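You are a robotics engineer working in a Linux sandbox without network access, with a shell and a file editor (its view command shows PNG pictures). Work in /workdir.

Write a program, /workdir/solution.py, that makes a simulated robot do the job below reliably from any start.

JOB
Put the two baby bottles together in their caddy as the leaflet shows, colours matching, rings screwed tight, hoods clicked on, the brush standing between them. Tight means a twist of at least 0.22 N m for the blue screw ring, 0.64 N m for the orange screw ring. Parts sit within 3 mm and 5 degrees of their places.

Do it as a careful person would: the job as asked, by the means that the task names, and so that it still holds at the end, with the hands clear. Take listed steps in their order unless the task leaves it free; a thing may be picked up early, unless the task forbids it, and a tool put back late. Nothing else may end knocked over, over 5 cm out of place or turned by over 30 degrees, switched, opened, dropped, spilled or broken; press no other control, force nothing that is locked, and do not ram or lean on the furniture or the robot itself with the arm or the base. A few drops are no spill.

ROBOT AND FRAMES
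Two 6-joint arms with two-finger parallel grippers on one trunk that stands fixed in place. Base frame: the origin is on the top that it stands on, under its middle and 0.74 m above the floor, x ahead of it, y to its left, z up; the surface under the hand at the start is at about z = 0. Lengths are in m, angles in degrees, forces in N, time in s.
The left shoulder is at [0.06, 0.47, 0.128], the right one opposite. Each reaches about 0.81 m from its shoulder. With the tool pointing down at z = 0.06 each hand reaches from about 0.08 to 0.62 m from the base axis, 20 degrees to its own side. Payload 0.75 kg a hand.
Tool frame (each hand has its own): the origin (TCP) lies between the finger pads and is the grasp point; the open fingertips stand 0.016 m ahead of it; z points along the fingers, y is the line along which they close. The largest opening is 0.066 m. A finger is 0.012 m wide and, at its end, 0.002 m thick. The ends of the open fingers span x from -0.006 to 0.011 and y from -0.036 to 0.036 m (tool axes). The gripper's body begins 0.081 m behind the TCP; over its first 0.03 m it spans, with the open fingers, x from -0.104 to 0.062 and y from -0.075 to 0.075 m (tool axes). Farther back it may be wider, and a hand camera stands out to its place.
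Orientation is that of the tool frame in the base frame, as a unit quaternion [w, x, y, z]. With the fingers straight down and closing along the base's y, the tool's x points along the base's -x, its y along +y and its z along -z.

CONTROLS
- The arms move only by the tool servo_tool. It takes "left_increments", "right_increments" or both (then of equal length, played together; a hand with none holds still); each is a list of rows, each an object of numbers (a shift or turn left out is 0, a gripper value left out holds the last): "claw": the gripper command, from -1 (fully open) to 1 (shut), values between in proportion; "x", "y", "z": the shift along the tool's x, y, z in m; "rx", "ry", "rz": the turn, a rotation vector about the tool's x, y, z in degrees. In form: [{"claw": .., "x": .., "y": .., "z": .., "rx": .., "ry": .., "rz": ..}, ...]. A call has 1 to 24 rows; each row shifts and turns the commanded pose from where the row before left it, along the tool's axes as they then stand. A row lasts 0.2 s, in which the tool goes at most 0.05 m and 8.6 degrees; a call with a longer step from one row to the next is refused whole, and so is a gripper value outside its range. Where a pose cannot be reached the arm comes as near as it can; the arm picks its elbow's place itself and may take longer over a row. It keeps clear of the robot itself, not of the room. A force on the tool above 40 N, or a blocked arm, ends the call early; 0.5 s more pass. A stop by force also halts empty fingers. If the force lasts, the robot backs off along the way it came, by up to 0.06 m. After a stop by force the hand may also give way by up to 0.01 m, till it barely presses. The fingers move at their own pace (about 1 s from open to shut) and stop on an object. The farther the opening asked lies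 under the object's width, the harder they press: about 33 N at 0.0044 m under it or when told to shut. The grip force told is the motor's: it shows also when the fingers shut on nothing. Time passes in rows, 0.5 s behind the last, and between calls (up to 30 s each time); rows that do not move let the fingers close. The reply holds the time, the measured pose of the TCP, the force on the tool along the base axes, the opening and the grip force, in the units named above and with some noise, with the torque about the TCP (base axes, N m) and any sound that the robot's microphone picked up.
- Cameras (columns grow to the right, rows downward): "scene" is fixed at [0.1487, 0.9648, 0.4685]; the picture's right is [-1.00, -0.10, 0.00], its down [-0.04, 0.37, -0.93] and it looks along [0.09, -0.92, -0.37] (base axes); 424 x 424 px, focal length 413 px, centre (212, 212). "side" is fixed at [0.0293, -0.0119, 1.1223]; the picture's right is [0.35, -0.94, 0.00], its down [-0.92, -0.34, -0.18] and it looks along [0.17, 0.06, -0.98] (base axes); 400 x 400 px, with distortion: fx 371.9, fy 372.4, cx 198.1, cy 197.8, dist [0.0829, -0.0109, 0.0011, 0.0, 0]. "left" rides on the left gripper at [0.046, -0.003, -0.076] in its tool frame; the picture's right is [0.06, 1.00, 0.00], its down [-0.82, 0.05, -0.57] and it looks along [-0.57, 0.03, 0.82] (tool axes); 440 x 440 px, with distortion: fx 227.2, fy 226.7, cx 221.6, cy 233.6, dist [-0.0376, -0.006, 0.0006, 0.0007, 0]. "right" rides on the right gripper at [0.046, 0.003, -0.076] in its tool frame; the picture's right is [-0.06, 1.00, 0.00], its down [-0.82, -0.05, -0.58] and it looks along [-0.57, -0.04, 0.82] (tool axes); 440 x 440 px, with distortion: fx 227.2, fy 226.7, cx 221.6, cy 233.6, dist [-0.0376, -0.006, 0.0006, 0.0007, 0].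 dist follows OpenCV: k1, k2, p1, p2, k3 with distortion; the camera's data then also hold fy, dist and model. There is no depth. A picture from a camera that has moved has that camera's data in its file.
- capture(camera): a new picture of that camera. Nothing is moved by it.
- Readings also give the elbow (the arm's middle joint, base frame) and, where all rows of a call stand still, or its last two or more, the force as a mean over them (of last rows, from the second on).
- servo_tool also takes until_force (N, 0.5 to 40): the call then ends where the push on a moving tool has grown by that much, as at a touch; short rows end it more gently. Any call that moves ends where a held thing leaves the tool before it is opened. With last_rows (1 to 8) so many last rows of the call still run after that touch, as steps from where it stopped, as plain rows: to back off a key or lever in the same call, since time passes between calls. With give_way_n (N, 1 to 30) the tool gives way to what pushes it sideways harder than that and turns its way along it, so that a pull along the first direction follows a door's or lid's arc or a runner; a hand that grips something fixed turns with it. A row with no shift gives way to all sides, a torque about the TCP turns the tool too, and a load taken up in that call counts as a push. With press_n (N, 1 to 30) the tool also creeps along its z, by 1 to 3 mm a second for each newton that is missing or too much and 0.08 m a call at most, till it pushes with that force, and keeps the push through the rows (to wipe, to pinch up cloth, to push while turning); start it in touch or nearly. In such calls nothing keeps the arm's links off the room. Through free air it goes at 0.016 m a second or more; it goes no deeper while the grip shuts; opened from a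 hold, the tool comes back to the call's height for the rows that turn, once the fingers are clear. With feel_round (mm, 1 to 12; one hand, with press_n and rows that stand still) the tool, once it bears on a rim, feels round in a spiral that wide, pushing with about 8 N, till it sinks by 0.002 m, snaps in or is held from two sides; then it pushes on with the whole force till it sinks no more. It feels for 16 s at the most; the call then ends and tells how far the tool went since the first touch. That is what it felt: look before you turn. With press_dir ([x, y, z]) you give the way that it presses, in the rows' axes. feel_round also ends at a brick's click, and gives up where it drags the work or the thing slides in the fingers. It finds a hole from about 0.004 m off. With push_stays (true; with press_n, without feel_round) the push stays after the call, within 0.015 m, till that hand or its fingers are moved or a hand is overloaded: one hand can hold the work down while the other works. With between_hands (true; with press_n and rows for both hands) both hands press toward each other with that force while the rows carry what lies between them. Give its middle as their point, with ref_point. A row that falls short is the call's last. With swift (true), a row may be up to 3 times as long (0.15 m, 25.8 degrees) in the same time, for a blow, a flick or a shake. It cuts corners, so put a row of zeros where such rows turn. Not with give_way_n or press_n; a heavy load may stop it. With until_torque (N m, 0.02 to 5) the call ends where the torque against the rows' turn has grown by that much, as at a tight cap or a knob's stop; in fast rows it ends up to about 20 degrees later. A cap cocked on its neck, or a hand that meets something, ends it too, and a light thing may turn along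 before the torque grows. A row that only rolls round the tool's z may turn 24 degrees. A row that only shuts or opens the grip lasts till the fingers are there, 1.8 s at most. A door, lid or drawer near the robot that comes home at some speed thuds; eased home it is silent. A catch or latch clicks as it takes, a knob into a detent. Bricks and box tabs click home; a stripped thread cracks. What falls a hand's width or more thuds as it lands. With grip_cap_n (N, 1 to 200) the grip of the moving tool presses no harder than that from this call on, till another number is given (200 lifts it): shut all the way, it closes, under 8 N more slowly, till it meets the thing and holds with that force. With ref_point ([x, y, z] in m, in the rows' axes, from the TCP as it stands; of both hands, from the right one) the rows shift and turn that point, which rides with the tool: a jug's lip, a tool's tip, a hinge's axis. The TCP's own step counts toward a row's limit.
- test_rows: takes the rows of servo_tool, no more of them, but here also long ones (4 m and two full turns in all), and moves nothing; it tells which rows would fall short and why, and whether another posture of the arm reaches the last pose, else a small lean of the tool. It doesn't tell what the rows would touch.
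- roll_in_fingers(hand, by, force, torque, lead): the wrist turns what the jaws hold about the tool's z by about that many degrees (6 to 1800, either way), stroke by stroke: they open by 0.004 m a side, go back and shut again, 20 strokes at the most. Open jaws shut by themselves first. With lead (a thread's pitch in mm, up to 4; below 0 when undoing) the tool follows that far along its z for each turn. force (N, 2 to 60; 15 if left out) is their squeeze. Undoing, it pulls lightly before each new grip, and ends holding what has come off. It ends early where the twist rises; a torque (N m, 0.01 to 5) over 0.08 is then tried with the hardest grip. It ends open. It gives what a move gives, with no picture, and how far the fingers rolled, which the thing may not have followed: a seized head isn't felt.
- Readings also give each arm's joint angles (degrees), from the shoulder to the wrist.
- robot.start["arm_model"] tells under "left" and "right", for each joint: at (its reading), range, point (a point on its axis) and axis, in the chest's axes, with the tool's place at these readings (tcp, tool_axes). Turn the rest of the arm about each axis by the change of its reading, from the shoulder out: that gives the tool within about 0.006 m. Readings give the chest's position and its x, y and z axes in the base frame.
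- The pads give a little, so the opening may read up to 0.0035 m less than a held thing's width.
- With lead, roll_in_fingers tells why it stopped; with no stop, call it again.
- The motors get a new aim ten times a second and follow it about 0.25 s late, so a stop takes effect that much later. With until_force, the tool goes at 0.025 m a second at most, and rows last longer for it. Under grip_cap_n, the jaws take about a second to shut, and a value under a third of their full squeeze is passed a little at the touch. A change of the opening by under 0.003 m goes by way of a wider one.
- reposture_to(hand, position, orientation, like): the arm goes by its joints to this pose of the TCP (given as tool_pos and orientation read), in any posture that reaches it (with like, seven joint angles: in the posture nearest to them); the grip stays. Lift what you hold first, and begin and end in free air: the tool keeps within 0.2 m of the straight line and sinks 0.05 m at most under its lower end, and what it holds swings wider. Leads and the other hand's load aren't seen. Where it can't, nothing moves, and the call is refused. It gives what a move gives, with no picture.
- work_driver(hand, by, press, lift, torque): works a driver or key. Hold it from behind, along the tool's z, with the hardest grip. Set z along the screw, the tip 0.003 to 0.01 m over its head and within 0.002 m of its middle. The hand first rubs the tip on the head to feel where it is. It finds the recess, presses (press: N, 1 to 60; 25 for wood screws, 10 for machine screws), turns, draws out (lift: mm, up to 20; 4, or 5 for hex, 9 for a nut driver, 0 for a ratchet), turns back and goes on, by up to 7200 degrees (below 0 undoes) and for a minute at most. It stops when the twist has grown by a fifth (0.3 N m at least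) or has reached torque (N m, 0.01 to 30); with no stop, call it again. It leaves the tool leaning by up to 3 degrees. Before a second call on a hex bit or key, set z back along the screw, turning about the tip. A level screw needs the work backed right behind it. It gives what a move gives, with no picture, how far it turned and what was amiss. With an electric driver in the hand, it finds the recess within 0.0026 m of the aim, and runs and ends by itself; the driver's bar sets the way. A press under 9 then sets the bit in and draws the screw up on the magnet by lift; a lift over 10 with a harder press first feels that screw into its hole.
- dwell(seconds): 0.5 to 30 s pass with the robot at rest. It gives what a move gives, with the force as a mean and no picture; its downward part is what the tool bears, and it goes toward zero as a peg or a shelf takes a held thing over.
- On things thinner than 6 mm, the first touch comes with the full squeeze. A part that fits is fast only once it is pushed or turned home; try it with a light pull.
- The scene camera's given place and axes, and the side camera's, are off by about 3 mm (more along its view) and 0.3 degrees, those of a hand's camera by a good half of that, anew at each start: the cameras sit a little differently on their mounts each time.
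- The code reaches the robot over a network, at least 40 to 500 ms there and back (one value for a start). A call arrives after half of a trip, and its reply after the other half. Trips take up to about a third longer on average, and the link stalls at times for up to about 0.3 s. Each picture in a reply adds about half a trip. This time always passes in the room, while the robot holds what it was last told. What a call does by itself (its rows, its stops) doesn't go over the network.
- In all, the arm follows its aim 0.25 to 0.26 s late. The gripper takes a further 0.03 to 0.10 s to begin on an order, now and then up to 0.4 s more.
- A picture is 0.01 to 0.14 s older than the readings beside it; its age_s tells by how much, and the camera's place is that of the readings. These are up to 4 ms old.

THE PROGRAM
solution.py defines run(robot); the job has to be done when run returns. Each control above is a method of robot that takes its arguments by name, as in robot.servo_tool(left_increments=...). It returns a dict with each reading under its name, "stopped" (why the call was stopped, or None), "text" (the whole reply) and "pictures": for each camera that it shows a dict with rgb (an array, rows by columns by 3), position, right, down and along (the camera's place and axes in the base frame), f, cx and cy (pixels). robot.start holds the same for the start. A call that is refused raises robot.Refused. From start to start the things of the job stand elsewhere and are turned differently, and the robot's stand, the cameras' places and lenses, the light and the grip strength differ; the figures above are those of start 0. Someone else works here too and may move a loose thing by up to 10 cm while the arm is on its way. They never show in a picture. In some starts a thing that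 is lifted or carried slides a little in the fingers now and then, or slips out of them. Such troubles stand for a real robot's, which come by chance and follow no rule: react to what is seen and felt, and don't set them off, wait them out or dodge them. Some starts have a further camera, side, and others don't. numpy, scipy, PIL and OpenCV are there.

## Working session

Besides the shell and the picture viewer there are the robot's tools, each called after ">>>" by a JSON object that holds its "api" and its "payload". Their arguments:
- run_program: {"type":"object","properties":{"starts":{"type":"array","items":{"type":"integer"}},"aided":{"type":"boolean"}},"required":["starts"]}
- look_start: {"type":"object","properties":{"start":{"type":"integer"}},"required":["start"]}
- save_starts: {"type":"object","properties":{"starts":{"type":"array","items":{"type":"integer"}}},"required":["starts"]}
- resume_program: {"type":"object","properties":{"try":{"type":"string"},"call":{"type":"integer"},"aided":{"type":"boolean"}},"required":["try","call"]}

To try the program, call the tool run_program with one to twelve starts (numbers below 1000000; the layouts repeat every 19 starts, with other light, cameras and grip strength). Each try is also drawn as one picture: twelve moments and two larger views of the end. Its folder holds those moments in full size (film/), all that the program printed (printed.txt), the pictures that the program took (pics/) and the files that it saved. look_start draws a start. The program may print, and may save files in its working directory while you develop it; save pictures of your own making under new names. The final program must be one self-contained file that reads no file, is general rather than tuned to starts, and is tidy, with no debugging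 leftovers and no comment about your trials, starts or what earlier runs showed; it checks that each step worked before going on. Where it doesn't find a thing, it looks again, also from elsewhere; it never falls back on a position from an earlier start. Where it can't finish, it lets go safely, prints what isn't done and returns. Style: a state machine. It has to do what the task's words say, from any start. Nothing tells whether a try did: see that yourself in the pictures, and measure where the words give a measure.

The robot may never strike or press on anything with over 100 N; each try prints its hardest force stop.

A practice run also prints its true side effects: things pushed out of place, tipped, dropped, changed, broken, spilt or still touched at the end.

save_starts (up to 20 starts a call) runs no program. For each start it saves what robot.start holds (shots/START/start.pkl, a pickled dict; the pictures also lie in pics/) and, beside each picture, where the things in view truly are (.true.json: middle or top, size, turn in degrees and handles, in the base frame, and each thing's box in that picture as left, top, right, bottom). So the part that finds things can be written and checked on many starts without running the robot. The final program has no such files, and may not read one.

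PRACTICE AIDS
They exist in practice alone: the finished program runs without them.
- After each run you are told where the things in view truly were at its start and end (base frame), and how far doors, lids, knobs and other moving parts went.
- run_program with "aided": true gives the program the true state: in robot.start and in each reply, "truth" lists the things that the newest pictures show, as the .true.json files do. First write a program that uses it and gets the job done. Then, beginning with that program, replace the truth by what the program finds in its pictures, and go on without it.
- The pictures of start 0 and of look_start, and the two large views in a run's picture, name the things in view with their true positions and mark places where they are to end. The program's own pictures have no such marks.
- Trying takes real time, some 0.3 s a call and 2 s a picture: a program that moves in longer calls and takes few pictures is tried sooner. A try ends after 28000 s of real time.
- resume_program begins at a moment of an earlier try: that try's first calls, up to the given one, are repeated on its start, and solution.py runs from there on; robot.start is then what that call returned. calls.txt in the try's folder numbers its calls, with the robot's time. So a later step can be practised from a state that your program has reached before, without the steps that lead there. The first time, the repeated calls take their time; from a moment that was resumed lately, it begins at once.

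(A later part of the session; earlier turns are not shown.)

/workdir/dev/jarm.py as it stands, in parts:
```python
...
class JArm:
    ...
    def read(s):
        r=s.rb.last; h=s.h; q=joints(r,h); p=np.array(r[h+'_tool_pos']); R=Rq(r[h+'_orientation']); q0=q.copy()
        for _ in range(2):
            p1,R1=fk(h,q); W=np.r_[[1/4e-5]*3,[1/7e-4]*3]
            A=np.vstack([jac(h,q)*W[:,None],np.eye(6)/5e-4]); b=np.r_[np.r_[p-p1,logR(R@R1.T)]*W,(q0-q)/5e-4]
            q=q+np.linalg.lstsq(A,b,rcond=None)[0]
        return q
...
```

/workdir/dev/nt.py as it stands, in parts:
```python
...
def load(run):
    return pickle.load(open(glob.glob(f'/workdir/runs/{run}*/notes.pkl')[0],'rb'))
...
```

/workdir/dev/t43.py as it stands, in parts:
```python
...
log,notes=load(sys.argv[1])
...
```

>>> {"api": "run_program", "payload": {"starts": [58,59,62,63,64,65,69,70,71,73,75,76], "aided": true}}

```text
start 58: the program ran to its end; ended at 867 s after 495 calls; force stops 0; side effects: none; picture: runs/036_start58/film.png
truly, at the start (base frame, m): bottle caddy middle [0.259, -0.049, 0.015], turned -89.0 degrees; blue feeding bottle middle [0.377, 0.106, 0.059], turned 6.0 degrees; green vent tube middle [0.395, 0.0, 0.049], turned 68.0 degrees; bottle teat middle [0.028, 0.202, 0.022], turned -101.0 degrees; orange feeding bottle middle [0.402, -0.256, 0.059], turned -104.0 degrees; green vent tube middle [0.471, 0.056, 0.038], turned -174.0 degrees; bottle teat middle [0.156, -0.161, 0.022], turned -45.0 degrees; teat brush middle [0.39, -0.087, 0.082], turned -110.0 degrees; blue screw ring middle [0.248, 0.157, 0.014], turned 22.0 degrees; blue bottle hood middle [0.35, 0.219, 0.025], turned 95.0 degrees; orange screw ring middle [0.254, -0.34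, 0.014], turned 129.0 degrees; orange bottle hood middle [0.408, -0.34, 0.025], turned 72.0 degrees; drip stand middle [0.39, -0.087, 0.035], turned -110.0 degrees; leaflet middle [0.623, -0.01, 0.133], turned -93.0 degrees
truly, at the end (base frame, m): bottle caddy middle [0.258, -0.048, 0.015], turned -88.0 degrees; blue feeding bottle middle [0.256, 0.019, 0.067], turned -91.0 degrees; green vent tube middle [0.26, -0.115, 0.102], turned -86.0 degrees; bottle teat middle [0.256, 0.019, 0.157], turned -63.0 degrees; orange feeding bottle middle [0.261, -0.116, 0.067], turned -169.0 degrees; green vent tube middle [0.257, 0.019, 0.102], turned 33.0 degrees; bottle teat middle [0.261, -0.116, 0.157], turned -137.0 degrees; teat brush middle [0.259, -0.047, 0.084], turned -169.0 degrees; blue screw ring middle [0.256, 0.019, 0.129], turned -157.0 degrees; blue bottle hood middle [0.256, 0.019, 0.16], turned 166.0 degrees; orange screw ring middle [0.261, -0.116, 0.129], turned -116.0 degrees; orange bottle hood middle [0.261, -0.116, 0.16], turned 106.0 degrees
grasp: the fingers did not close on the green tube
The job is done.

start 59: the program ran to its end; ended at 912 s after 541 calls; force stops 0; side effects: none; picture: runs/036_start59/film.png
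truly, at the start (base frame, m): bottle caddy middle [0.28, -0.109, 0.015], turned -90.0 degrees; blue feeding bottle middle [0.376, 0.016, 0.059], turned -101.0 degrees; green vent tube middle [0.462, -0.018, 0.038], turned 160.0 degrees; bottle teat middle [0.242, 0.217, 0.022], turned -170.0 degrees; orange feeding bottle middle [0.404, -0.317, 0.059], turned -119.0 degrees; green vent tube middle [0.461, 0.082, 0.038], turned 167.0 degrees; bottle teat middle [0.166, -0.098, 0.022], turned 20.0 degrees; teat brush middle [0.381, -0.114, 0.082], turned -94.0 degrees; blue screw ring middle [0.158, 0.038, 0.014], turned 20.0 degrees; blue bottle hood middle [0.402, 0.161, 0.025], turned 97.0 degrees; orange screw ring middle [0.266, -0.305, 0.014], turned 116.0 degrees; orange bottle hood middle [0.366, -0.431, 0.025], turned 95.0 degrees; drip stand middle [0.381, -0.114, 0.035], turned -94.0 degrees; leaflet middle [0.619, -0.119, 0.133], turned -94.0 degrees
truly, at the end (base frame, m): bottle caddy middle [0.28, -0.109, 0.015], turned -90.0 degrees; blue feeding bottle middle [0.28, -0.041, 0.067], turned 165.0 degrees; green vent tube middle [0.28, -0.177, 0.102], turned -165.0 degrees; bottle teat middle [0.279, -0.042, 0.157], turned 152.0 degrees; orange feeding bottle middle [0.28, -0.177, 0.067], turned 34.0 degrees; green vent tube middle [0.279, -0.042, 0.102], turned 53.0 degrees; bottle teat middle [0.28, -0.177, 0.157], turned 130.0 degrees; teat brush middle [0.28, -0.109, 0.084], turned -109.0 degrees; blue screw ring middle [0.28, -0.041, 0.129], turned 110.0 degrees; blue bottle hood middle [0.28, -0.041, 0.16], turned 98.0 degrees; orange screw ring middle [0.28, -0.177, 0.129], turned 74.0 degrees; orange bottle hood middle [0.28, -0.177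, 0.16], turned 126.0 degrees
The job is done.

start 62: the program ran to its end; ended at 1125 s after 543 calls; force stops 0; side effects: none; picture: runs/036_start62/film.png
truly, at the start (base frame, m): bottle caddy middle [0.217, -0.097, 0.015], turned -93.0 degrees; blue feeding bottle middle [0.338, 0.093, 0.059], turned -110.0 degrees; green vent tube middle [0.255, 0.065, 0.038], turned 74.0 degrees; bottle teat middle [0.247, 0.197, 0.022], turned -96.0 degrees; orange feeding bottle middle [0.4, -0.301, 0.059], turned -61.0 degrees; green vent tube middle [0.328, 0.005, 0.038], turned -89.0 degrees; bottle teat middle [0.032, -0.229, 0.022], turned -122.0 degrees; teat brush middle [0.382, -0.162, 0.082], turned -77.0 degrees; blue screw ring middle [0.152, 0.206, 0.014], turned 95.0 degrees; blue bottle hood middle [0.385, 0.202, 0.025], turned 163.0 degrees; orange screw ring middle [0.181, -0.335, 0.014], turned 61.0 degrees; orange bottle hood middle [0.299, -0.333, 0.025], turned -41.0 degrees; drip stand middle [0.382, -0.162, 0.035], turned -77.0 degrees; leaflet middle [0.544, -0.026, 0.133], turned -90.0 degrees
truly, at the end (base frame, m): bottle caddy middle [0.218, -0.095, 0.015], turned -93.0 degrees; blue feeding bottle middle [0.221, -0.028, 0.067], turned 153.0 degrees; green vent tube middle [0.221, -0.028, 0.102], turned 4.0 degrees; bottle teat middle [0.221, -0.028, 0.157], turned -123.0 degrees; orange feeding bottle middle [0.215, -0.163, 0.067], turned 84.0 degrees; green vent tube middle [0.215, -0.163, 0.102], turned 12.0 degrees; bottle teat middle [0.215, -0.162, 0.157], turned -34.0 degrees; teat brush middle [0.218, -0.095, 0.084], turned -112.0 degrees; blue screw ring middle [0.221, -0.028, 0.129], turned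 -84.0 degrees; blue bottle hood middle [0.221, -0.028, 0.16], turned 147.0 degrees; orange screw ring middle [0.215, -0.163, 0.129], turned -62.0 degrees; orange bottle hood middle [0.215, -0.163, 0.16], turned -18.0 degrees; drip stand middle [0.382, -0.162, 0.035], turned -77.0 degrees; mug middle [0.59, -0.65, 0.048], turned -82.0 degrees
The job is done.

start 63: the program ran to its end; ended at 945 s after 500 calls; force stops 0; side effects: none; picture: runs/036_start63/film.png
truly, at the start (base frame, m): bottle caddy middle [0.181, -0.005, 0.015], turned -94.0 degrees; blue feeding bottle middle [0.357, 0.148, 0.059], turned -53.0 degrees; green vent tube middle [0.291, -0.082, 0.05], turned 176.0 degrees; bottle teat middle [0.089, 0.027, 0.022], turned -89.0 degrees; orange feeding bottle middle [0.239, -0.182, 0.059], turned 47.0 degrees; green vent tube middle [0.401, 0.007, 0.038], turned 124.0 degrees; bottle teat middle [0.343, -0.208, 0.022], turned 172.0 degrees; teat brush middle [0.293, 0.001, 0.082], turned -76.0 degrees; blue screw ring middle [0.112, 0.293, 0.014], turned 99.0 degrees; blue bottle hood middle [0.376, 0.243, 0.025], turned 30.0 degrees; orange screw ring middle [0.172, -0.311, 0.014], turned 77.0 degrees; orange bottle hood middle [0.31, -0.303, 0.025], turned 113.0 degrees; drip stand middle [0.293, 0.001, 0.035], turned -76.0 degrees; leaflet middle [0.523, -0.026, 0.133], turned -92.0 degrees
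truly, at the end (base frame, m): bottle caddy middle [0.181, -0.005, 0.015], turned -94.0 degrees; blue feeding bottle middle [0.186, 0.063, 0.067], turned -152.0 degrees; green vent tube middle [0.176, -0.073, 0.102], turned 14.0 degrees; bottle teat middle [0.186, 0.062, 0.157], turned -140.0 degrees; orange feeding bottle middle [0.176, -0.073, 0.067], turned -115.0 degrees; green vent tube middle [0.186, 0.063, 0.102], turned -37.0 degrees; bottle teat middle [0.176, -0.073, 0.157], turned 25.0 degrees; teat brush middle [0.181, -0.005, 0.084], turned -39.0 degrees; blue screw ring middle [0.186, 0.063, 0.129], turned -46.0 degrees; blue bottle hood middle [0.186, 0.063, 0.16], turned -3.0 degrees; orange screw ring middle [0.176, -0.073, 0.129], turned 97.0 degrees; orange bottle hood middle [0.176, -0.073, 0.16], turned 148.0 degrees; mug middle [0.54, -0.55, 0.048], turned -82.0 degrees
The job is done.

start 64: the program ran to its end; ended at 810 s after 465 calls; force stops 0; side effects: none; picture: runs/036_start64/film.png
truly, at the start (base frame, m): bottle caddy middle [0.23, 0.031, 0.015], turned -90.0 degrees; blue feeding bottle middle [0.305, 0.217, 0.059], turned -100.0 degrees; green vent tube middle [0.301, 0.115, 0.014], turned 46.0 degrees; bottle teat middle [0.381, 0.307, 0.022], turned -85.0 degrees; orange feeding bottle middle [0.32, -0.088, 0.059], turned -97.0 degrees; green vent tube middle [0.109, 0.222, 0.038], turned -92.0 degrees; bottle teat middle [0.355, -0.197, 0.022], turned 9.0 degrees; teat brush middle [0.364, 0.048, 0.082], turned -104.0 degrees; blue screw ring middle [0.151, 0.322, 0.014], turned 100.0 degrees; blue bottle hood middle [0.274, 0.365, 0.025], turned 101.0 degrees; orange screw ring middle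 [0.121, -0.14, 0.014], turned -57.0 degrees; orange bottle hood middle [0.277, -0.247, 0.025], turned 104.0 degrees; drip stand middle [0.364, 0.048, 0.035], turned -104.0 degrees; leaflet middle [0.564, 0.102, 0.133], turned -88.0 degrees
truly, at the end (base frame, m): bottle caddy middle [0.229, 0.029, 0.015], turned -91.0 degrees; blue feeding bottle middle [0.23, 0.097, 0.067], turned 161.0 degrees; green vent tube middle [0.228, -0.04, 0.102], turned -165.0 degrees; bottle teat middle [0.231, 0.096, 0.157], turned 160.0 degrees; orange feeding bottle middle [0.228, -0.04, 0.067], turned -171.0 degrees; green vent tube middle [0.23, 0.097, 0.102], turned -160.0 degrees; bottle teat middle [0.228, -0.04, 0.157], turned -51.0 degrees; teat brush middle [0.229, 0.029, 0.084], turned -148.0 degrees; blue screw ring middle [0.23, 0.097, 0.129], turned -49.0 degrees; blue bottle hood middle [0.23, 0.097, 0.16], turned 69.0 degrees; orange screw ring middle [0.228, -0.04, 0.129], turned 39.0 degrees; orange bottle hood middle [0.228, -0.04, 0.16], turned 109.0 degrees; mug middle [0.59, -0.5, 0.048], turned -82.0 degrees
The job is done.

start 65: the program ran to its end; ended at 837 s after 457 calls; force stops 0; side effects: none; picture: runs/036_start65/film.png
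truly, at the start (base frame, m): bottle caddy middle [0.271, -0.022, 0.015], turned -89.0 degrees; blue feeding bottle middle [0.379, 0.062, 0.059], turned -118.0 degrees; green vent tube middle [0.41, -0.03, 0.05], turned 34.0 degrees; bottle teat middle [0.126, 0.213, 0.022], turned -92.0 degrees; orange feeding bottle middle [0.443, -0.237, 0.059], turned -118.0 degrees; green vent tube middle [0.459, 0.181, 0.038], turned 5.0 degrees; bottle teat middle [0.42, -0.343, 0.022], turned 27.0 degrees; teat brush middle [0.424, -0.1, 0.082], turned -106.0 degrees; blue screw ring middle [0.282, 0.153, 0.014], turned 79.0 degrees; blue bottle hood middle [0.238, 0.243, 0.025], turned 101.0 degrees; orange screw ring middle [0.222, -0.225, 0.014], turned -43.0 degrees; orange bottle hood middle [0.297, -0.327, 0.025], turned 75.0 degrees; drip stand middle [0.424, -0.1, 0.035], turned -106.0 degrees; leaflet middle [0.617, -0.001, 0.133], turned -92.0 degrees
truly, at the end (base frame, m): bottle caddy middle [0.272, -0.022, 0.015], turned -90.0 degrees; blue feeding bottle middle [0.271, 0.045, 0.067], turned 142.0 degrees; green vent tube middle [0.272, -0.09, 0.102], turned -84.0 degrees; bottle teat middle [0.271, 0.045, 0.157], turned 154.0 degrees; orange feeding bottle middle [0.273, -0.09, 0.067], turned -180.0 degrees; green vent tube middle [0.271, 0.045, 0.102], turned -115.0 degrees; bottle teat middle [0.273, -0.09, 0.157], turned -26.0 degrees; teat brush middle [0.272, -0.022, 0.084], turned -44.0 degrees; blue screw ring middle [0.271, 0.045, 0.129], turned -152.0 degrees; blue bottle hood middle [0.271, 0.045, 0.16], turned 140.0 degrees; orange screw ring middle [0.273, -0.09, 0.129], turned 48.0 degrees; orange bottle hood middle [0.273, -0.09, 0.16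], turned 94.0 degrees
grasp: the fingers did not close on the green tube
The job is done.

start 69: the program ran to its end; ended at 1001 s after 504 calls; force stops 0; side effects: none; picture: runs/036_start69/film.png
truly, at the start (base frame, m): bottle caddy middle [0.29, 0.03, 0.015], turned -101.0 degrees; blue feeding bottle middle [0.427, 0.146, 0.059], turned -104.0 degrees; green vent tube middle [0.309, -0.204, 0.038], turned -13.0 degrees; bottle teat middle [0.113, 0.144, 0.022], turned -93.0 degrees; orange feeding bottle middle [0.408, -0.18, 0.059], turned -128.0 degrees; green vent tube middle [0.441, 0.052, 0.014], turned -166.0 degrees; bottle teat middle [0.322, -0.286, 0.022], turned -174.0 degrees; teat brush middle [0.427, -0.017, 0.082], turned -74.0 degrees; blue screw ring middle [0.257, 0.221, 0.014], turned 14.0 degrees; blue bottle hood middle [0.283, 0.321, 0.025], turned -37.0 degrees; orange screw ring middle [0.157, -0.214, 0.014], turned 98.0 degrees; orange bottle hood middle [0.247, -0.299, 0.025], turned 102.0 degrees; drip stand middle [0.427, -0.017, 0.035], turned -74.0 degrees; leaflet middle [0.611, 0.002, 0.133], turned -89.0 degrees
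truly, at the end (base frame, m): bottle caddy middle [0.289, 0.032, 0.015], turned -101.0 degrees; blue feeding bottle middle [0.301, 0.098, 0.067], turned 86.0 degrees; green vent tube middle [0.276, -0.034, 0.102], turned -83.0 degrees; bottle teat middle [0.302, 0.098, 0.157], turned 138.0 degrees; orange feeding bottle middle [0.276, -0.034, 0.067], turned 159.0 degrees; green vent tube middle [0.302, 0.099, 0.102], turned 124.0 degrees; bottle teat middle [0.276, -0.035, 0.157], turned 74.0 degrees; teat brush middle [0.289, 0.032, 0.084], turned -42.0 degrees; blue screw ring middle [0.301, 0.098, 0.129], turned 58.0 degrees; blue bottle hood middle [0.301, 0.098, 0.16], turned -53.0 degrees; orange screw ring middle [0.276, -0.034, 0.129], turned 178.0 degrees; orange bottle hood middle [0.276, -0.034, 0.16], turned 17.0 degrees
The job is done.

start 70: the program ran to its end; ended at 876 s after 436 calls; force stops 0; side effects: none; picture: runs/036_start70/film.png
truly, at the start (base frame, m): bottle caddy middle [0.185, 0.028, 0.015], turned -91.0 degrees; blue feeding bottle middle [0.335, 0.236, 0.059], turned 74.0 degrees; green vent tube middle [0.347, 0.346, 0.038], turned 140.0 degrees; bottle teat middle [0.138, 0.199, 0.022], turned -152.0 degrees; orange feeding bottle middle [0.297, -0.119, 0.059], turned -119.0 degrees; green vent tube middle [0.073, -0.091, 0.038], turned 180.0 degrees; bottle teat middle [0.184, -0.354, 0.022], turned -5.0 degrees; teat brush middle [0.317, 0.09, 0.082], turned -95.0 degrees; blue screw ring middle [0.058, 0.231, 0.014], turned -79.0 degrees; blue bottle hood middle [0.243, 0.382, 0.025], turned 96.0 degrees; orange screw ring middle [0.128, -0.204, 0.014], turned -154.0 degrees; orange bottle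 hood middle [0.291, -0.25, 0.025], turned 61.0 degrees; drip stand middle [0.317, 0.09, 0.035], turned -95.0 degrees; leaflet middle [0.499, -0.041, 0.133], turned -100.0 degrees
truly, at the end (base frame, m): bottle caddy middle [0.185, 0.028, 0.015], turned -91.0 degrees; blue feeding bottle middle [0.186, 0.095, 0.067], turned -38.0 degrees; green vent tube middle [0.186, 0.095, 0.102], turned 18.0 degrees; bottle teat middle [0.186, 0.094, 0.157], turned 127.0 degrees; orange feeding bottle middle [0.183, -0.041, 0.067], turned 164.0 degrees; green vent tube middle [0.183, -0.04, 0.102], turned 57.0 degrees; bottle teat middle [0.183, -0.041, 0.157], turned 39.0 degrees; teat brush middle [0.185, 0.028, 0.084], turned -124.0 degrees; blue screw ring middle [0.186, 0.095, 0.129], turned 44.0 degrees; blue bottle hood middle [0.186, 0.095, 0.16], turned 64.0 degrees; orange screw ring middle [0.183, -0.041, 0.129], turned -63.0 degrees; orange bottle hood middle [0.183, -0.041, 0.16], turned 87.0 degrees; mug middle [0.54, -0.5, 0.048], turned -82.0 degrees
The job is done.

start 71: the program ran to its end; ended at 960 s after 579 calls; force stops 0; side effects: none; picture: runs/036_start71/film.png
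truly, at the start (base frame, m): bottle caddy middle [0.223, -0.056, 0.015], turned -86.0 degrees; blue feeding bottle middle [0.372, 0.142, 0.059], turned -71.0 degrees; green vent tube middle [0.358, -0.092, 0.05], turned 154.0 degrees; bottle teat middle [0.17, 0.135, 0.022], turned -66.0 degrees; orange feeding bottle middle [0.426, -0.239, 0.059], turned -24.0 degrees; green vent tube middle [0.257, 0.15, 0.038], turned 70.0 degrees; bottle teat middle [0.112, -0.046, 0.022], turned -5.0 degrees; teat brush middle [0.359, -0.007, 0.082], turned -69.0 degrees; blue screw ring middle [0.171, 0.223, 0.014], turned 81.0 degrees; blue bottle hood middle [0.262, 0.246, 0.025], turned 55.0 degrees; orange screw ring middle [0.325, -0.257, 0.014], turned 122.0 degrees; orange bottle hood middle [0.339, -0.378, 0.025], turned 46.0 degrees; drip stand middle [0.359, -0.007, 0.035], turned -69.0 degrees; leaflet middle [0.584, -0.036, 0.133], turned -91.0 degrees
truly, at the end (base frame, m): bottle caddy middle [0.222, -0.055, 0.015], turned -86.0 degrees; blue feeding bottle middle [0.217, 0.012, 0.067], turned 176.0 degrees; green vent tube middle [0.227, -0.123, 0.102], turned -104.0 degrees; bottle teat middle [0.216, 0.011, 0.157], turned -122.0 degrees; orange feeding bottle middle [0.227, -0.123, 0.067], turned 98.0 degrees; green vent tube middle [0.217, 0.012, 0.102], turned -15.0 degrees; bottle teat middle [0.227, -0.123, 0.157], turned 68.0 degrees; teat brush middle [0.222, -0.056, 0.084], turned -40.0 degrees; blue screw ring middle [0.217, 0.012, 0.129], turned -145.0 degrees; blue bottle hood middle [0.217, 0.012, 0.16], turned 66.0 degrees; orange screw ring middle [0.227, -0.123, 0.129], turned 71.0 degrees; orange bottle hood middle [0.227, -0.123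, 0.16], turned 78.0 degrees; mug middle [0.59, -0.6, 0.048], turned -82.0 degrees
approach: the blue hood is not where it was
The job is done.

start 73: the program ran to its end; ended at 796 s after 469 calls; force stops 0; side effects: none; picture: runs/036_start73/film.png
truly, at the start (base frame, m): bottle caddy middle [0.285, -0.05, 0.015], turned -90.0 degrees; blue feeding bottle middle [0.353, 0.123, 0.059], turned -67.0 degrees; green vent tube middle [0.417, -0.093, 0.05], turned 52.0 degrees; bottle teat middle [0.128, -0.145, 0.022], turned 99.0 degrees; orange feeding bottle middle [0.38, -0.204, 0.059], turned -67.0 degrees; green vent tube middle [0.203, -0.04, 0.038], turned -108.0 degrees; bottle teat middle [0.177, -0.311, 0.022], turned 133.0 degrees; teat brush middle [0.427, -0.028, 0.082], turned -67.0 degrees; blue screw ring middle [0.186, 0.16, 0.014], turned 75.0 degrees; blue bottle hood middle [0.242, 0.261, 0.025], turned 74.0 degrees; orange screw ring middle [0.268, -0.274, 0.014], turned -90.0 degrees; orange bottle hood middle [0.306, -0.386, 0.025], turned 76.0 degrees; drip stand middle [0.427, -0.028, 0.035], turned -67.0 degrees; leaflet middle [0.612, 0.062, 0.133], turned -89.0 degrees
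truly, at the end (base frame, m): bottle caddy middle [0.285, -0.05, 0.015], turned -90.0 degrees; blue feeding bottle middle [0.285, 0.017, 0.067], turned -150.0 degrees; green vent tube middle [0.285, -0.117, 0.102], turned 18.0 degrees; bottle teat middle [0.286, 0.018, 0.157], turned -121.0 degrees; orange feeding bottle middle [0.285, -0.117, 0.067], turned -150.0 degrees; green vent tube middle [0.286, 0.017, 0.102], turned 139.0 degrees; bottle teat middle [0.285, -0.117, 0.157], turned 53.0 degrees; teat brush middle [0.285, -0.05, 0.084], turned -21.0 degrees; blue screw ring middle [0.285, 0.017, 0.129], turned 62.0 degrees; blue bottle hood middle [0.285, 0.017, 0.16], turned -34.0 degrees; orange screw ring middle [0.285, -0.117, 0.129], turned 17.0 degrees; orange bottle hood middle [0.285, -0.117, 0.16], turned 98.0 degrees
approach: the blue hood is not where it was
The job is done.

start 75: the program ran to its end; ended at 1063 s after 540 calls; force stops 0; side effects: none; picture: runs/036_start75/film.png
truly, at the start (base frame, m): bottle caddy middle [0.17, -0.064, 0.015], turned -99.0 degrees; blue feeding bottle middle [0.315, 0.13, 0.059], turned -144.0 degrees; green vent tube middle [0.067, -0.147, 0.038], turned 117.0 degrees; bottle teat middle [0.199, 0.126, 0.022], turned -16.0 degrees; orange feeding bottle middle [0.319, -0.233, 0.059], turned 41.0 degrees; green vent tube middle [0.072, 0.131, 0.038], turned -8.0 degrees; bottle teat middle [0.008, -0.316, 0.022], turned -78.0 degrees; teat brush middle [0.292, -0.097, 0.082], turned -100.0 degrees; blue screw ring middle [0.135, 0.221, 0.014], turned 108.0 degrees; blue bottle hood middle [0.27, 0.255, 0.025], turned 78.0 degrees; orange screw ring middle [0.139, -0.242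, 0.014], turned 112.0 degrees; orange bottle hood middle [0.29, -0.369, 0.025], turned 77.0 degrees; drip stand middle [0.292, -0.097, 0.035], turned -100.0 degrees; leaflet middle [0.529, -0.08, 0.133], turned -89.0 degrees
truly, at the end (base frame, m): bottle caddy middle [0.171, -0.065, 0.015], turned -99.0 degrees; blue feeding bottle middle [0.181, 0.001, 0.067], turned 112.0 degrees; green vent tube middle [0.161, -0.132, 0.102], turned 151.0 degrees; bottle teat middle [0.181, 0.0, 0.157], turned 8.0 degrees; orange feeding bottle middle [0.16, -0.132, 0.067], turned -18.0 degrees; green vent tube middle [0.181, 0.0, 0.102], turned 120.0 degrees; bottle teat middle [0.161, -0.132, 0.157], turned -44.0 degrees; teat brush middle [0.171, -0.065, 0.084], turned -99.0 degrees; blue screw ring middle [0.181, 0.001, 0.129], turned 57.0 degrees; blue bottle hood middle [0.181, 0.001, 0.16], turned -73.0 degrees; orange screw ring middle [0.16, -0.132, 0.129], turned 74.0 degrees; orange bottle hood middle [0.16, -0.132, 0.16], turned -131.0 degrees; mug middle [0.54, -0.6, 0.048], turned -82.0 degrees
carry: left arm: stopped in row 8 (left hand): the held thing left the tool
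check_seat: the green tube does not sit in its place
carry: right arm: stopped in row 10 (right hand): the held thing left the tool
check_seat: the green tube does not sit in its place
The job is done.

start 76: the program ran to its end; ended at 938 s after 542 calls; force stops 0; side effects: none; picture: runs/036_start76/film.png
truly, at the start (base frame, m): bottle caddy middle [0.302, 0.014, 0.015], turned -94.0 degrees; blue feeding bottle middle [0.402, 0.244, 0.059], turned -108.0 degrees; green vent tube middle [0.456, 0.125, 0.038], turned 84.0 degrees; bottle teat middle [0.234, 0.235, 0.022], turned -96.0 degrees; orange feeding bottle middle [0.428, -0.167, 0.059], turned 155.0 degrees; green vent tube middle [0.476, -0.089, 0.038], turned -93.0 degrees; bottle teat middle [0.092, -0.043, 0.022], turned -161.0 degrees; teat brush middle [0.423, 0.041, 0.082], turned -76.0 degrees; blue screw ring middle [0.127, 0.245, 0.014], turned 82.0 degrees; blue bottle hood middle [0.341, 0.386, 0.025], turned -40.0 degrees; orange screw ring middle [0.179, -0.265, 0.014], turned -74.0 degrees; orange bottle hood middle [0.465, -0.278, 0.025], turned 5.0 degrees; mug middle [0.64, -0.5, 0.048], turned -82.0 degrees
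truly, at the end (base frame, m): bottle caddy middle [0.302, 0.015, 0.015], turned -94.0 degrees; blue feeding bottle middle [0.307, 0.082, 0.067], turned -48.0 degrees; green vent tube middle [0.307, 0.082, 0.102], turned 146.0 degrees; bottle teat middle [0.307, 0.082, 0.157], turned -102.0 degrees; orange feeding bottle middle [0.297, -0.053, 0.067], turned 77.0 degrees; green vent tube middle [0.297, -0.053, 0.102], turned -110.0 degrees; bottle teat middle [0.298, -0.054, 0.157], turned 93.0 degrees; teat brush middle [0.302, 0.015, 0.084], turned -89.0 degrees; blue screw ring middle [0.307, 0.082, 0.128], turned -73.0 degrees; blue bottle hood middle [0.307, 0.082, 0.16], turned -149.0 degrees; orange screw ring middle [0.297, -0.053, 0.129], turned 17.0 degrees; orange bottle hood middle [0.297, -0.053, 0.16], turned 25.0 degrees; mug middle [0.64, -0.5, 0.048], turned -82.0 degrees
carry: left arm: stopped in row 14 (left hand): the held thing left the tool
check_seat: the green tube does not sit in its place
check_seat: the green tube does not sit in its place
The job is done.
```

View /workdir/runs/036_start76/film.png

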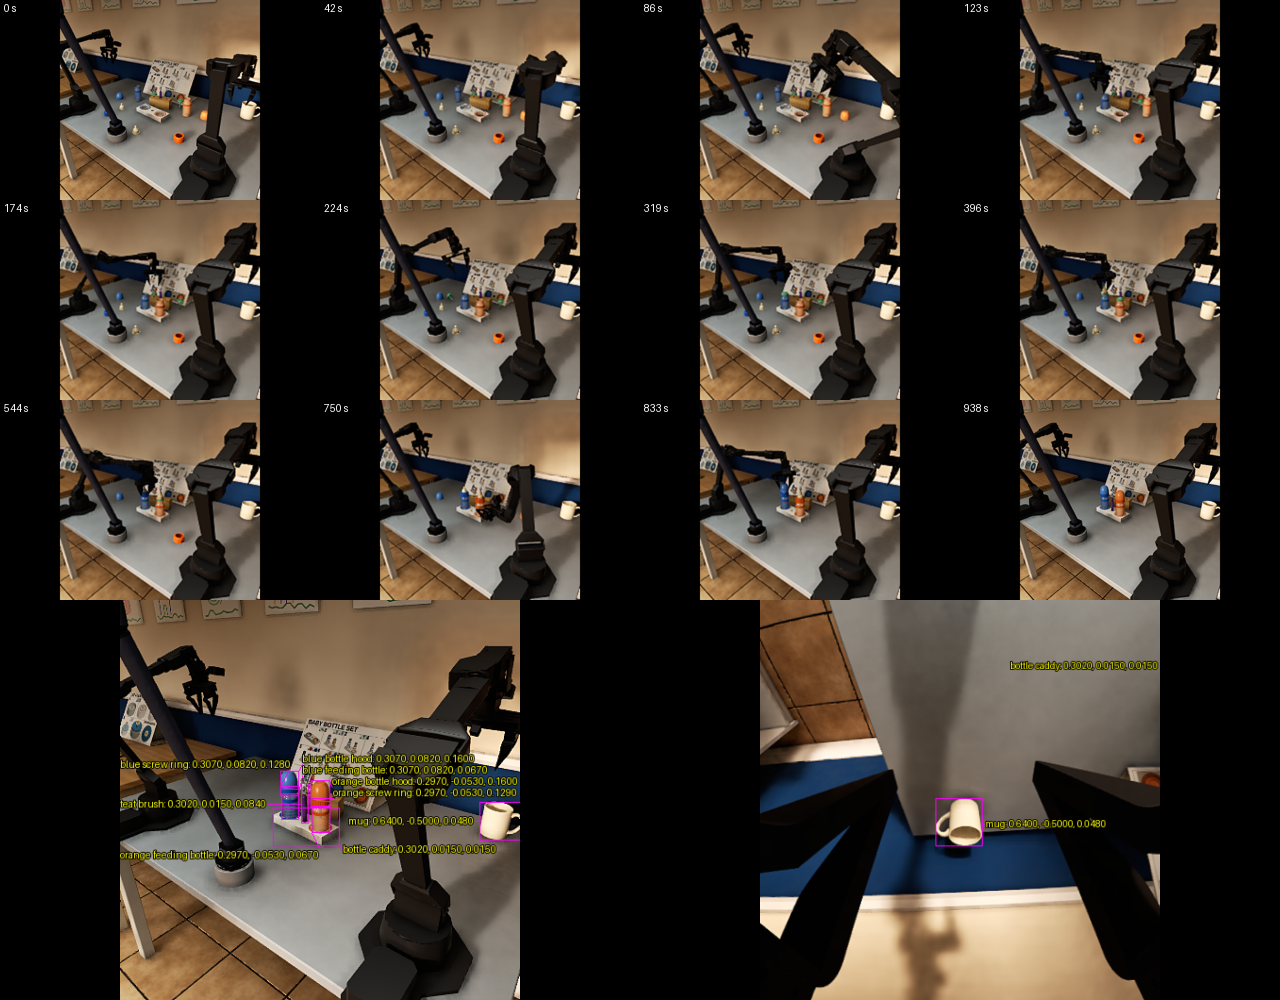

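```bash
cd /workdir; for s in 58 65; do echo == $s; grep -B9 -A12 "TROUBLE the fingers" runs/036_start$s/out.txt | cut -c1-170 | head -24; done; echo == 76; grep -n -A60 "held thing left" runs/036_start76/out.txt | cut -c1-170 | head -75
```

```text
== 58
    caddy 303/325 [0.1, 0.3] -0.01
    in_seat pic 28 sup 0.56 shift [-0.2, 0.3, 0.5] err [0.1, -0.7, 0.5] tilt 0.6/0
    seated off [-0.2, 0.5, 0.0] err [0.1, -0.5, 0.0] tilt 0.0/0
choose  [call 91 pic 28 t=165 real 337] 
  plan green tube left tilt 20 cost 1.0 seat [472.4, 59.6, 39.0]
approach  [call 91 pic 28 t=165 real 337] ('tube', 'blue')
    confirm pic 29 sup 0.81 shift [-0.2, 0.5, 0.4] err [-1.0, 1.4, 1.4] tilt 0.6/0
grasp  [call 95 pic 29 t=175 real 349] ('tube', 'blue')
    confirm pic 30 sup 0.00
  TROUBLE the fingers did not close on the green tube
recover  [call 100 pic 30 t=181 real 357] ('tube', 'blue')
choose  [call 102 pic 30 t=184 real 360] 
search  [call 102 pic 30 t=184 real 360] ('tube', 'blue')
    caddy 1081/1412 [-0.4, 0.3] -0.01
choose  [call 119 pic 38 t=213 real 409] 
  plan green tube left tilt -105 cost 2.1 RELAY [484.4, 104.2, 38.0]
approach  [call 119 pic 38 t=213 real 440] ('tube', 'blue')
    confirm pic 39 sup 0.50 shift [-1.1, 3.2, -0.3] err [-1.9, 3.8, -0.3] tilt 179.9/180
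grasp  [call 123 pic 39 t=251 real 472] ('tube', 'blue')
    confirm pic 40 sup 0.28 shift [1.9, -7.4, 2.7] err [0.7, -4.6, -2.7] tilt 177.3/180
    gap 0.0075 foot in tool [-13.0, 0.0, 6.0]
carry  [call 130 pic 40 t=260 real 483] ('tube', 'blue')
== 65
    caddy 276/303 [0.1, -0.0] -0.04
    in_seat pic 28 sup 0.58 shift [0.0, -0.1, 0.5] err [-0.9, -1.2, 0.5] tilt 0.7/0
    seated off [0.2, 0.2, 0.0] err [-0.8, -1.0, 0.0] tilt 0.0/0
choose  [call 86 pic 28 t=167 real 309] 
  plan green tube left tilt 0 cost 0.4 seat [460.7, 185.6, 39.2]
approach  [call 86 pic 28 t=167 real 310] ('tube', 'blue')
    confirm pic 29 sup 0.84 shift [-0.3, 0.2, 0.2] err [-2.6, 2.2, 1.4] tilt 1.0/0
grasp  [call 90 pic 29 t=176 real 321] ('tube', 'blue')
    confirm pic 30 sup 0.00
  TROUBLE the fingers did not close on the green tube
recover  [call 96 pic 30 t=186 real 332] ('tube', 'blue')
choose  [call 98 pic 30 t=188 real 335] 
search  [call 98 pic 30 t=188 real 335] ('tube', 'blue')
    caddy 1212/1416 [0.2, 0.8] 0.02
choose  [call 115 pic 38 t=219 real 390] 
  plan green tube left tilt -45 cost 1.4 seat [535.2, 282.5, 14.9]
approach  [call 115 pic 38 t=219 real 392] ('tube', 'blue')
    confirm pic 39 sup 0.77 shift [-1.5, -0.6, 0.9] err [-3.4, 2.3, 1.7] tilt 74.5/75
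grasp  [call 118 pic 39 t=232 real 405] ('tube', 'blue')
    confirm pic 40 sup 0.83 shift [-0.1, 0.1, -0.6] err [-3.4, 2.4, 1.1] tilt 74.5/75
    gap 0.0408 foot in tool [-47.3, -0.0, 60.9]
carry  [call 123 pic 40 t=240 real 414] ('tube', 'blue')
== 76
49:   STOP 105 stopped in row 14 (left hand): the held thing left the tool; the commanded pose is now the measured one
50-    105 heard: thud
51:  TROUBLE left arm: stopped in row 14 (left hand): the held thing left the tool
52-recover  [call 105 pic 30 t=189 real 321] ('tube', 'blue')
53-check_seat  [call 105 pic 30 t=189 real 321] ('tube', 'blue')
54-    caddy 326/336 [-0.0, -0.2] 0.05
55-    in_seat pic 32 sup 0.00
56-  TROUBLE the green tube does not sit in its place
57-recover  [call 111 pic 32 t=199 real 336] ('tube', 'blue')
58-choose  [call 111 pic 32 t=199 real 336] 
59-search  [call 111 pic 32 t=199 real 336] ('tube', 'blue')
60-    caddy 1112/1400 [0.2, 0.2] -0.03
61-choose  [call 127 pic 40 t=227 real 394] 
62-  plan green tube left tilt 60 cost 1.5 seat [376.8, 303.3, 14.6]
63-approach  [call 127 pic 40 t=227 real 395] ('tube', 'blue')
64-    confirm pic 41 sup 0.58 shift [-0.3, -0.1, -0.8] err [-1.6, 0.6, -0.3] tilt 74.6/75
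65-grasp  [call 130 pic 41 t=241 real 409] ('tube', 'blue')
66-    confirm pic 42 sup 0.53 shift [-0.7, 1.0, -2.0] err [-2.3, 1.6, -2.2] tilt 75.4/75
67-    gap 0.0407 foot in tool [64.1, 0.0, 46.4]
68-carry  [call 135 pic 42 t=249 real 418] ('tube', 'blue')
69-put_down  [call 138 pic 42 t=258 real 431] ('tube', 'blue')
70-    held pic 43 sup 0.48 shift [0.8, -0.4, -1.2] swing 2.0 gap 0.0405 err [-0.4, -2.2, 0.4] tilt 2.2/1
71-    caddy 26/29 [0.4, 0.3] 0.02
72-    held pic 44 sup 0.42 shift [-0.6, -0.2, 0.9] swing -0.7 gap 0.0405 err [-1.7, -2.6, 0.7] tilt 0.5/2
73-    caddy 34/41 [0.3, 1.2] -0.06
74-    lowered [0.1, -0.3, -4.7] lag 0.3 left 6.9 foot off [-0.5, -0.4, 6.9] F [ 0.4 -0.8  0.9]
75-    lowered [0.1, -1.0, -0.9] lag 10.0 left 6.2 foot off [-0.3, -3.2, 6.2] F [-0.   1.6  9. ]
76-    held pic 45 sup 0.46 shift [-0.3, 0.0, 0.4] swing 0.7 gap 0.0405 err [-1.8, -3.1, 0.2] tilt 1.0/1
77-    caddy 35/41 [0.7, 0.7] -0.20
78-    lowered [-0.0, 0.2, -7.4] lag -1.1 left 5.3 foot off [-0.1, 0.7, 5.3] F [ 0.8 -0.3  1.6]
79-    lowered [0.6, -1.9, -0.4] lag 9.0 left 5.1 foot off [0.8, -3.0, 5.1] F [0.  1.7 9.3]
80-check_seat  [call 154 pic 45 t=278 real 466] ('tube', 'blue')
81-    caddy 355/364 [-0.1, -0.2] 0.03
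82-    in_seat pic 47 sup 0.85 shift [4.8, 3.7, 3.4] err [-0.7, -1.0, -0.1] tilt 8.6/10
83-  TROUBLE the green tube does not sit in its place
84-recover  [call 159 pic 47 t=286 real 477] ('tube', 'blue')
85-choose  [call 159 pic 47 t=286 real 477] 
86-  plan green tube left tilt 0 cost 0.2 seat [311.3, 87.5, 104.9]
87-approach  [call 159 pic 47 t=286 real 478] ('tube', 'blue')
88-    confirm pic 48 sup 0.78 shift [0.5, -0.1, 1.4] err [-0.2, -1.1, 1.3] tilt 8.8/10
89-grasp  [call 162 pic 48 t=289 real 483] ('tube', 'blue')
90-    confirm pic 49 sup 0.84 shift [0.2, 0.4, -0.8] err [-0.0, -0.8, 0.5] tilt 10.0/10
91-    gap 0.0406 foot in tool [2.5, -0.0, 80.0]
92-carry  [call 167 pic 49 t=296 real 492] ('tube', 'blue')
93-put_down  [call 169 pic 49 t=300 real 498] ('tube', 'blue')
94-    held pic 50 sup 0.73 shift [-0.8, -0.6, 0.1] swing -0.4 gap 0.0406 err [0.4, -0.5, 0.2] tilt 0.3/1
95-    caddy 180/181 [0.1, -0.2] 0.03
96-    held pic 51 sup 0.82 shift [0.3, -0.2, -0.4] swing 0.2 gap 0.0406 err [0.2, -0.2, 0.9] tilt 0.3/1
97-    caddy 158/172 [0.1, 0.1] 0.03
98-    lowered [0.5, -0.5, -6.9] lag 0.1 left 6.6 foot off [0.4, -0.7, 6.6] F [ 0.3 -0.4  0.9]
99-    lowered [0.2, -1.2, -6.0] lag 4.6 left 0.6 foot off [0.9, -2.2, 0.6] F [ 0.3  0.  10.6]
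100-check_seat  [call 178 pic 51 t=311 real 516] ('tube', 'blue')
101-    caddy 344/346 [-0.1, 0.1] -0.07
102-    in_seat pic 53 sup 0.82 shift [-0.1, -0.6, 0.5] err [0.5, -0.3, -0.0] tilt 1.0/0
103-    seated off [0.2, -0.9, 0.0] err [0.8, -0.6, -0.5] tilt 0.0/0
104-choose  [call 183 pic 53 t=317 real 524] 
105-  plan green tube right tilt -10 cost 0.8 seat [475.7, -86.7, 38.2]
106-approach  [call 183 pic 53 t=317 real 524] ('tube', 'orange')
107-    confirm pic 54 sup 0.85 shift [-0.1, -0.5, 0.5] err [0.6, -0.8, 0.8] tilt 0.2/0
108-grasp  [call 187 pic 54 t=328 real 538] ('tube', 'orange')
109-    confirm pic 55 sup 0.80 shift [0.2, -0.0, -0.5] err [0.8, -0.8, 0.2] tilt 0.2/0
110-    gap 0.0406 foot in tool [-11.3, -0.0, 79.1]
111-carry  [call 193 pic 55 t=337 real 548] ('tube', 'orange')
```

```bash
cd /workdir; cat dev/t43.py; cat > dev/t68.py <<'EOF'
import pickle,sys,numpy as np
log,_=pickle.load(open('/workdir/runs/%s/notes.pkl'%sys.argv[1],'rb')); a,b=int(sys.argv[2]),int(sys.argv[3]); side=sys.argv[4]
for i in range(a-1,b):
    n,k,r=log[i]
    print(i+1,n,len(k.get(side+'_increments',[])),r.get('time'),r.get(side+'_tool_pos'),r.get(side+'_finger_gap'),[(t['centre'],t['tilt']) for t in r.get('truth',[]) if sys.argv[5] in t['name'] ], [l for l in r['text'].splitlines() if 'heard' in l])
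EOF
python3 dev/t68.py 036_start58 92 101 left tube | cut -c1-260; python3 dev/t68.py 036_start65 87 97 left tube | cut -c1-260
```

```text
from nt import *
log,notes=load(sys.argv[1])
pics=[r['pic'] for n,k,r in log if n=='capture']
ims=[cv2.imdecode(pics[int(i)-1]['rgb'],-1) for i in sys.argv[2:]]
while len(ims)%3: ims.append(ims[0]*0)
im=np.vstack([np.hstack(ims[i:i+3]) for i in range(0,len(ims),3)])
cv2.imwrite('/workdir/v/a.png',im[...,::-1])
92 servo_tool 1 166.8 [0.2975, 0.471, 0.3358] 0.0557 [([0.395, 0.0, 0.049], 7), ([0.471, 0.056, 0.038], 0)] []
93 servo_tool 0 171.0 [0.2975, 0.4711, 0.3358] 0.0557 [([0.395, 0.0, 0.049], 7), ([0.471, 0.056, 0.038], 0)] []
94 servo_tool 16 174.8 [0.4671, 0.0538, 0.1517] 0.0557 [([0.395, 0.0, 0.049], 7), ([0.471, 0.056, 0.038], 0)] []
95 capture 0 None None None [([0.395, 0.0, 0.049], 7), ([0.471, 0.056, 0.038], 0)] []
96 servo_tool 4 176.5 [0.4698, 0.0567, 0.1109] 0.0557 [([0.395, 0.0, 0.049], 7), ([0.483, 0.1, 0.038], 179)] []
97 servo_tool 5 178.7 [0.4708, 0.0555, 0.0833] 0.0557 [([0.395, 0.0, 0.049], 7), ([0.483, 0.101, 0.038], 180)] []
98 servo_tool 3 179.8 [0.4703, 0.0558, 0.0845] 0.0557 [([0.395, 0.0, 0.049], 7), ([0.483, 0.101, 0.038], 180)] []
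99 capture 0 None None None [([0.395, 0.0, 0.049], 7), ([0.483, 0.101, 0.038], 180)] []
100 servo_tool 1 181.4 [0.4702, 0.0556, 0.0846] 0.0 [([0.395, 0.0, 0.049], 7), ([0.483, 0.101, 0.038], 180)] []
101 servo_tool 2 182.4 [0.4704, 0.0554, 0.0847] 0.0 [([0.395, 0.0, 0.049], 7), ([0.483, 0.101, 0.038], 180)] []
87 servo_tool 1 169.2 [0.299, 0.4646, 0.3317] 0.0557 [([0.41, -0.03, 0.05], 1), ([0.459, 0.181, 0.038], 0)] []
88 servo_tool 0 172.9 [0.2988, 0.4646, 0.3315] 0.0557 [([0.41, -0.03, 0.05], 1), ([0.459, 0.181, 0.038], 0)] []
89 servo_tool 13 176.3 [0.4613, 0.1777, 0.1533] 0.0557 [([0.41, -0.03, 0.05], 1), ([0.459, 0.181, 0.038], 0)] []
90 capture 0 None None None [([0.41, -0.03, 0.05], 1), ([0.459, 0.181, 0.038], 0)] []
91 servo_tool 5 178.3 [0.4614, 0.1808, 0.1098] 0.0557 [([0.41, -0.03, 0.05], 1), ([0.533, 0.277, 0.014], 75)] []
92 servo_tool 3 179.6 [0.4601, 0.1819, 0.1099] 0.0557 [([0.41, -0.03, 0.05], 1), ([0.533, 0.277, 0.014], 75)] []
93 servo_tool 3 180.9 [0.46, 0.1808, 0.1101] 0.0557 [([0.41, -0.03, 0.05], 1), ([0.533, 0.277, 0.014], 75)] []
94 servo_tool 5 183.6 [0.4602, 0.1806, 0.0811] 0.0557 [([0.41, -0.03, 0.05], 1), ([0.533, 0.277, 0.014], 75)] []
95 capture 0 None None None [([0.41, -0.03, 0.05], 1), ([0.533, 0.277, 0.014], 75)] []
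96 servo_tool 1 185.6 [0.4588, 0.1817, 0.0767] 0.0 [([0.41, -0.03, 0.05], 1), ([0.533, 0.277, 0.014], 75)] []
97 servo_tool 2 186.7 [0.4588, 0.1817, 0.0767] 0.0 [([0.41, -0.03, 0.05], 1), ([0.533, 0.277, 0.014], 75)] []
```

```bash
cd /workdir; sed -i 's/033/%s/; ' dev/t53.py; cat dev/t53.py | head -30; cat > dev/t69.py <<'EOF'
import glob,re,collections,sys
S=collections.defaultdict(list)
for f in sorted(glob.glob('/workdir/runs/%s_start*/out.txt'%sys.argv[1])):
    for m in re.finditer(r"put_down .*?\('(\w+)'.*?\n((?:  .*\n)+)",open(f).read()):
        S[m[1]].append((len(re.findall('held pic',m[2]))-1,f.split('/')[3][9:]))
for k,v in S.items(): print(k,collections.Counter(a for a,b in v),[b for a,b in v if a>1])
EOF
python3 dev/t69.py 036
```

```text
from nt import *
import re
for f in sorted(glob.glob('/workdir/runs/%s_*/notes.pkl')):
    log,notes=pickle.load(open(f,'rb')); txt=open(f.replace('notes.pkl','out.txt')).read()
    for m in re.finditer(r"^tighten  \[call (\d+).*?'(\w+)'\)\n((?:.*\n)*?)choose  \[call (\d+)",txt,re.M):
        a,b=int(m[1]),int(m[4]); L=log[a:b]; side=re.search(r'twist (\w+)',m[3])
        if not side: continue
        side=side[1]; o=OTHER[side]
        i0=[i for i,(n,k,r) in enumerate(L) if any(x.get('claw',0)>.99 for x in k.get(side+'_increments',[]))][0]
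        i1=[i for i,(n,k,r) in enumerate(L) if any(x.get('claw',0)>.99 for x in k.get(o+'_increments',[]))][0]
        i2=[i for i,(n,k,r) in enumerate(L) if i>i1 and any('claw' in x for x in k.get(o+'_increments',[])) and k[o+'_increments'][0]['claw']<.99][-1]
        rest=np.array([r[side+'_ft_torque'][2] for n,k,r in L[i0:i1]]); H=[(r[side+'_ft_torque'][2],r[o+'_ft_torque'][2]) for n,k,r in L[i1:i2] if o+'_increments' in k]
        H=np.array(H); top=H[:-3][-3:]
        print(f.split('/')[-2][4:],m[2][0],side[0],'rest n=%d mean %.2f sd %.3f'%(len(rest),rest.mean(),rest.std()),'first %.2f'%H[0,0],'last H',-top[:,0],'T',top[:,1],'n',len(H))
print([k for k in L[i1+3][2] if k.startswith('left')])
bottle Counter({1: 23, 2: 1}) ['69']
tube Counter({1: 26, 2: 1}) ['76']
teat Counter({1: 22, 2: 2}) ['71', '75']
ring Counter({1: 23, 3: 1}) ['64']
hood Counter({1: 24}) []
brush Counter({1: 12}) []
```

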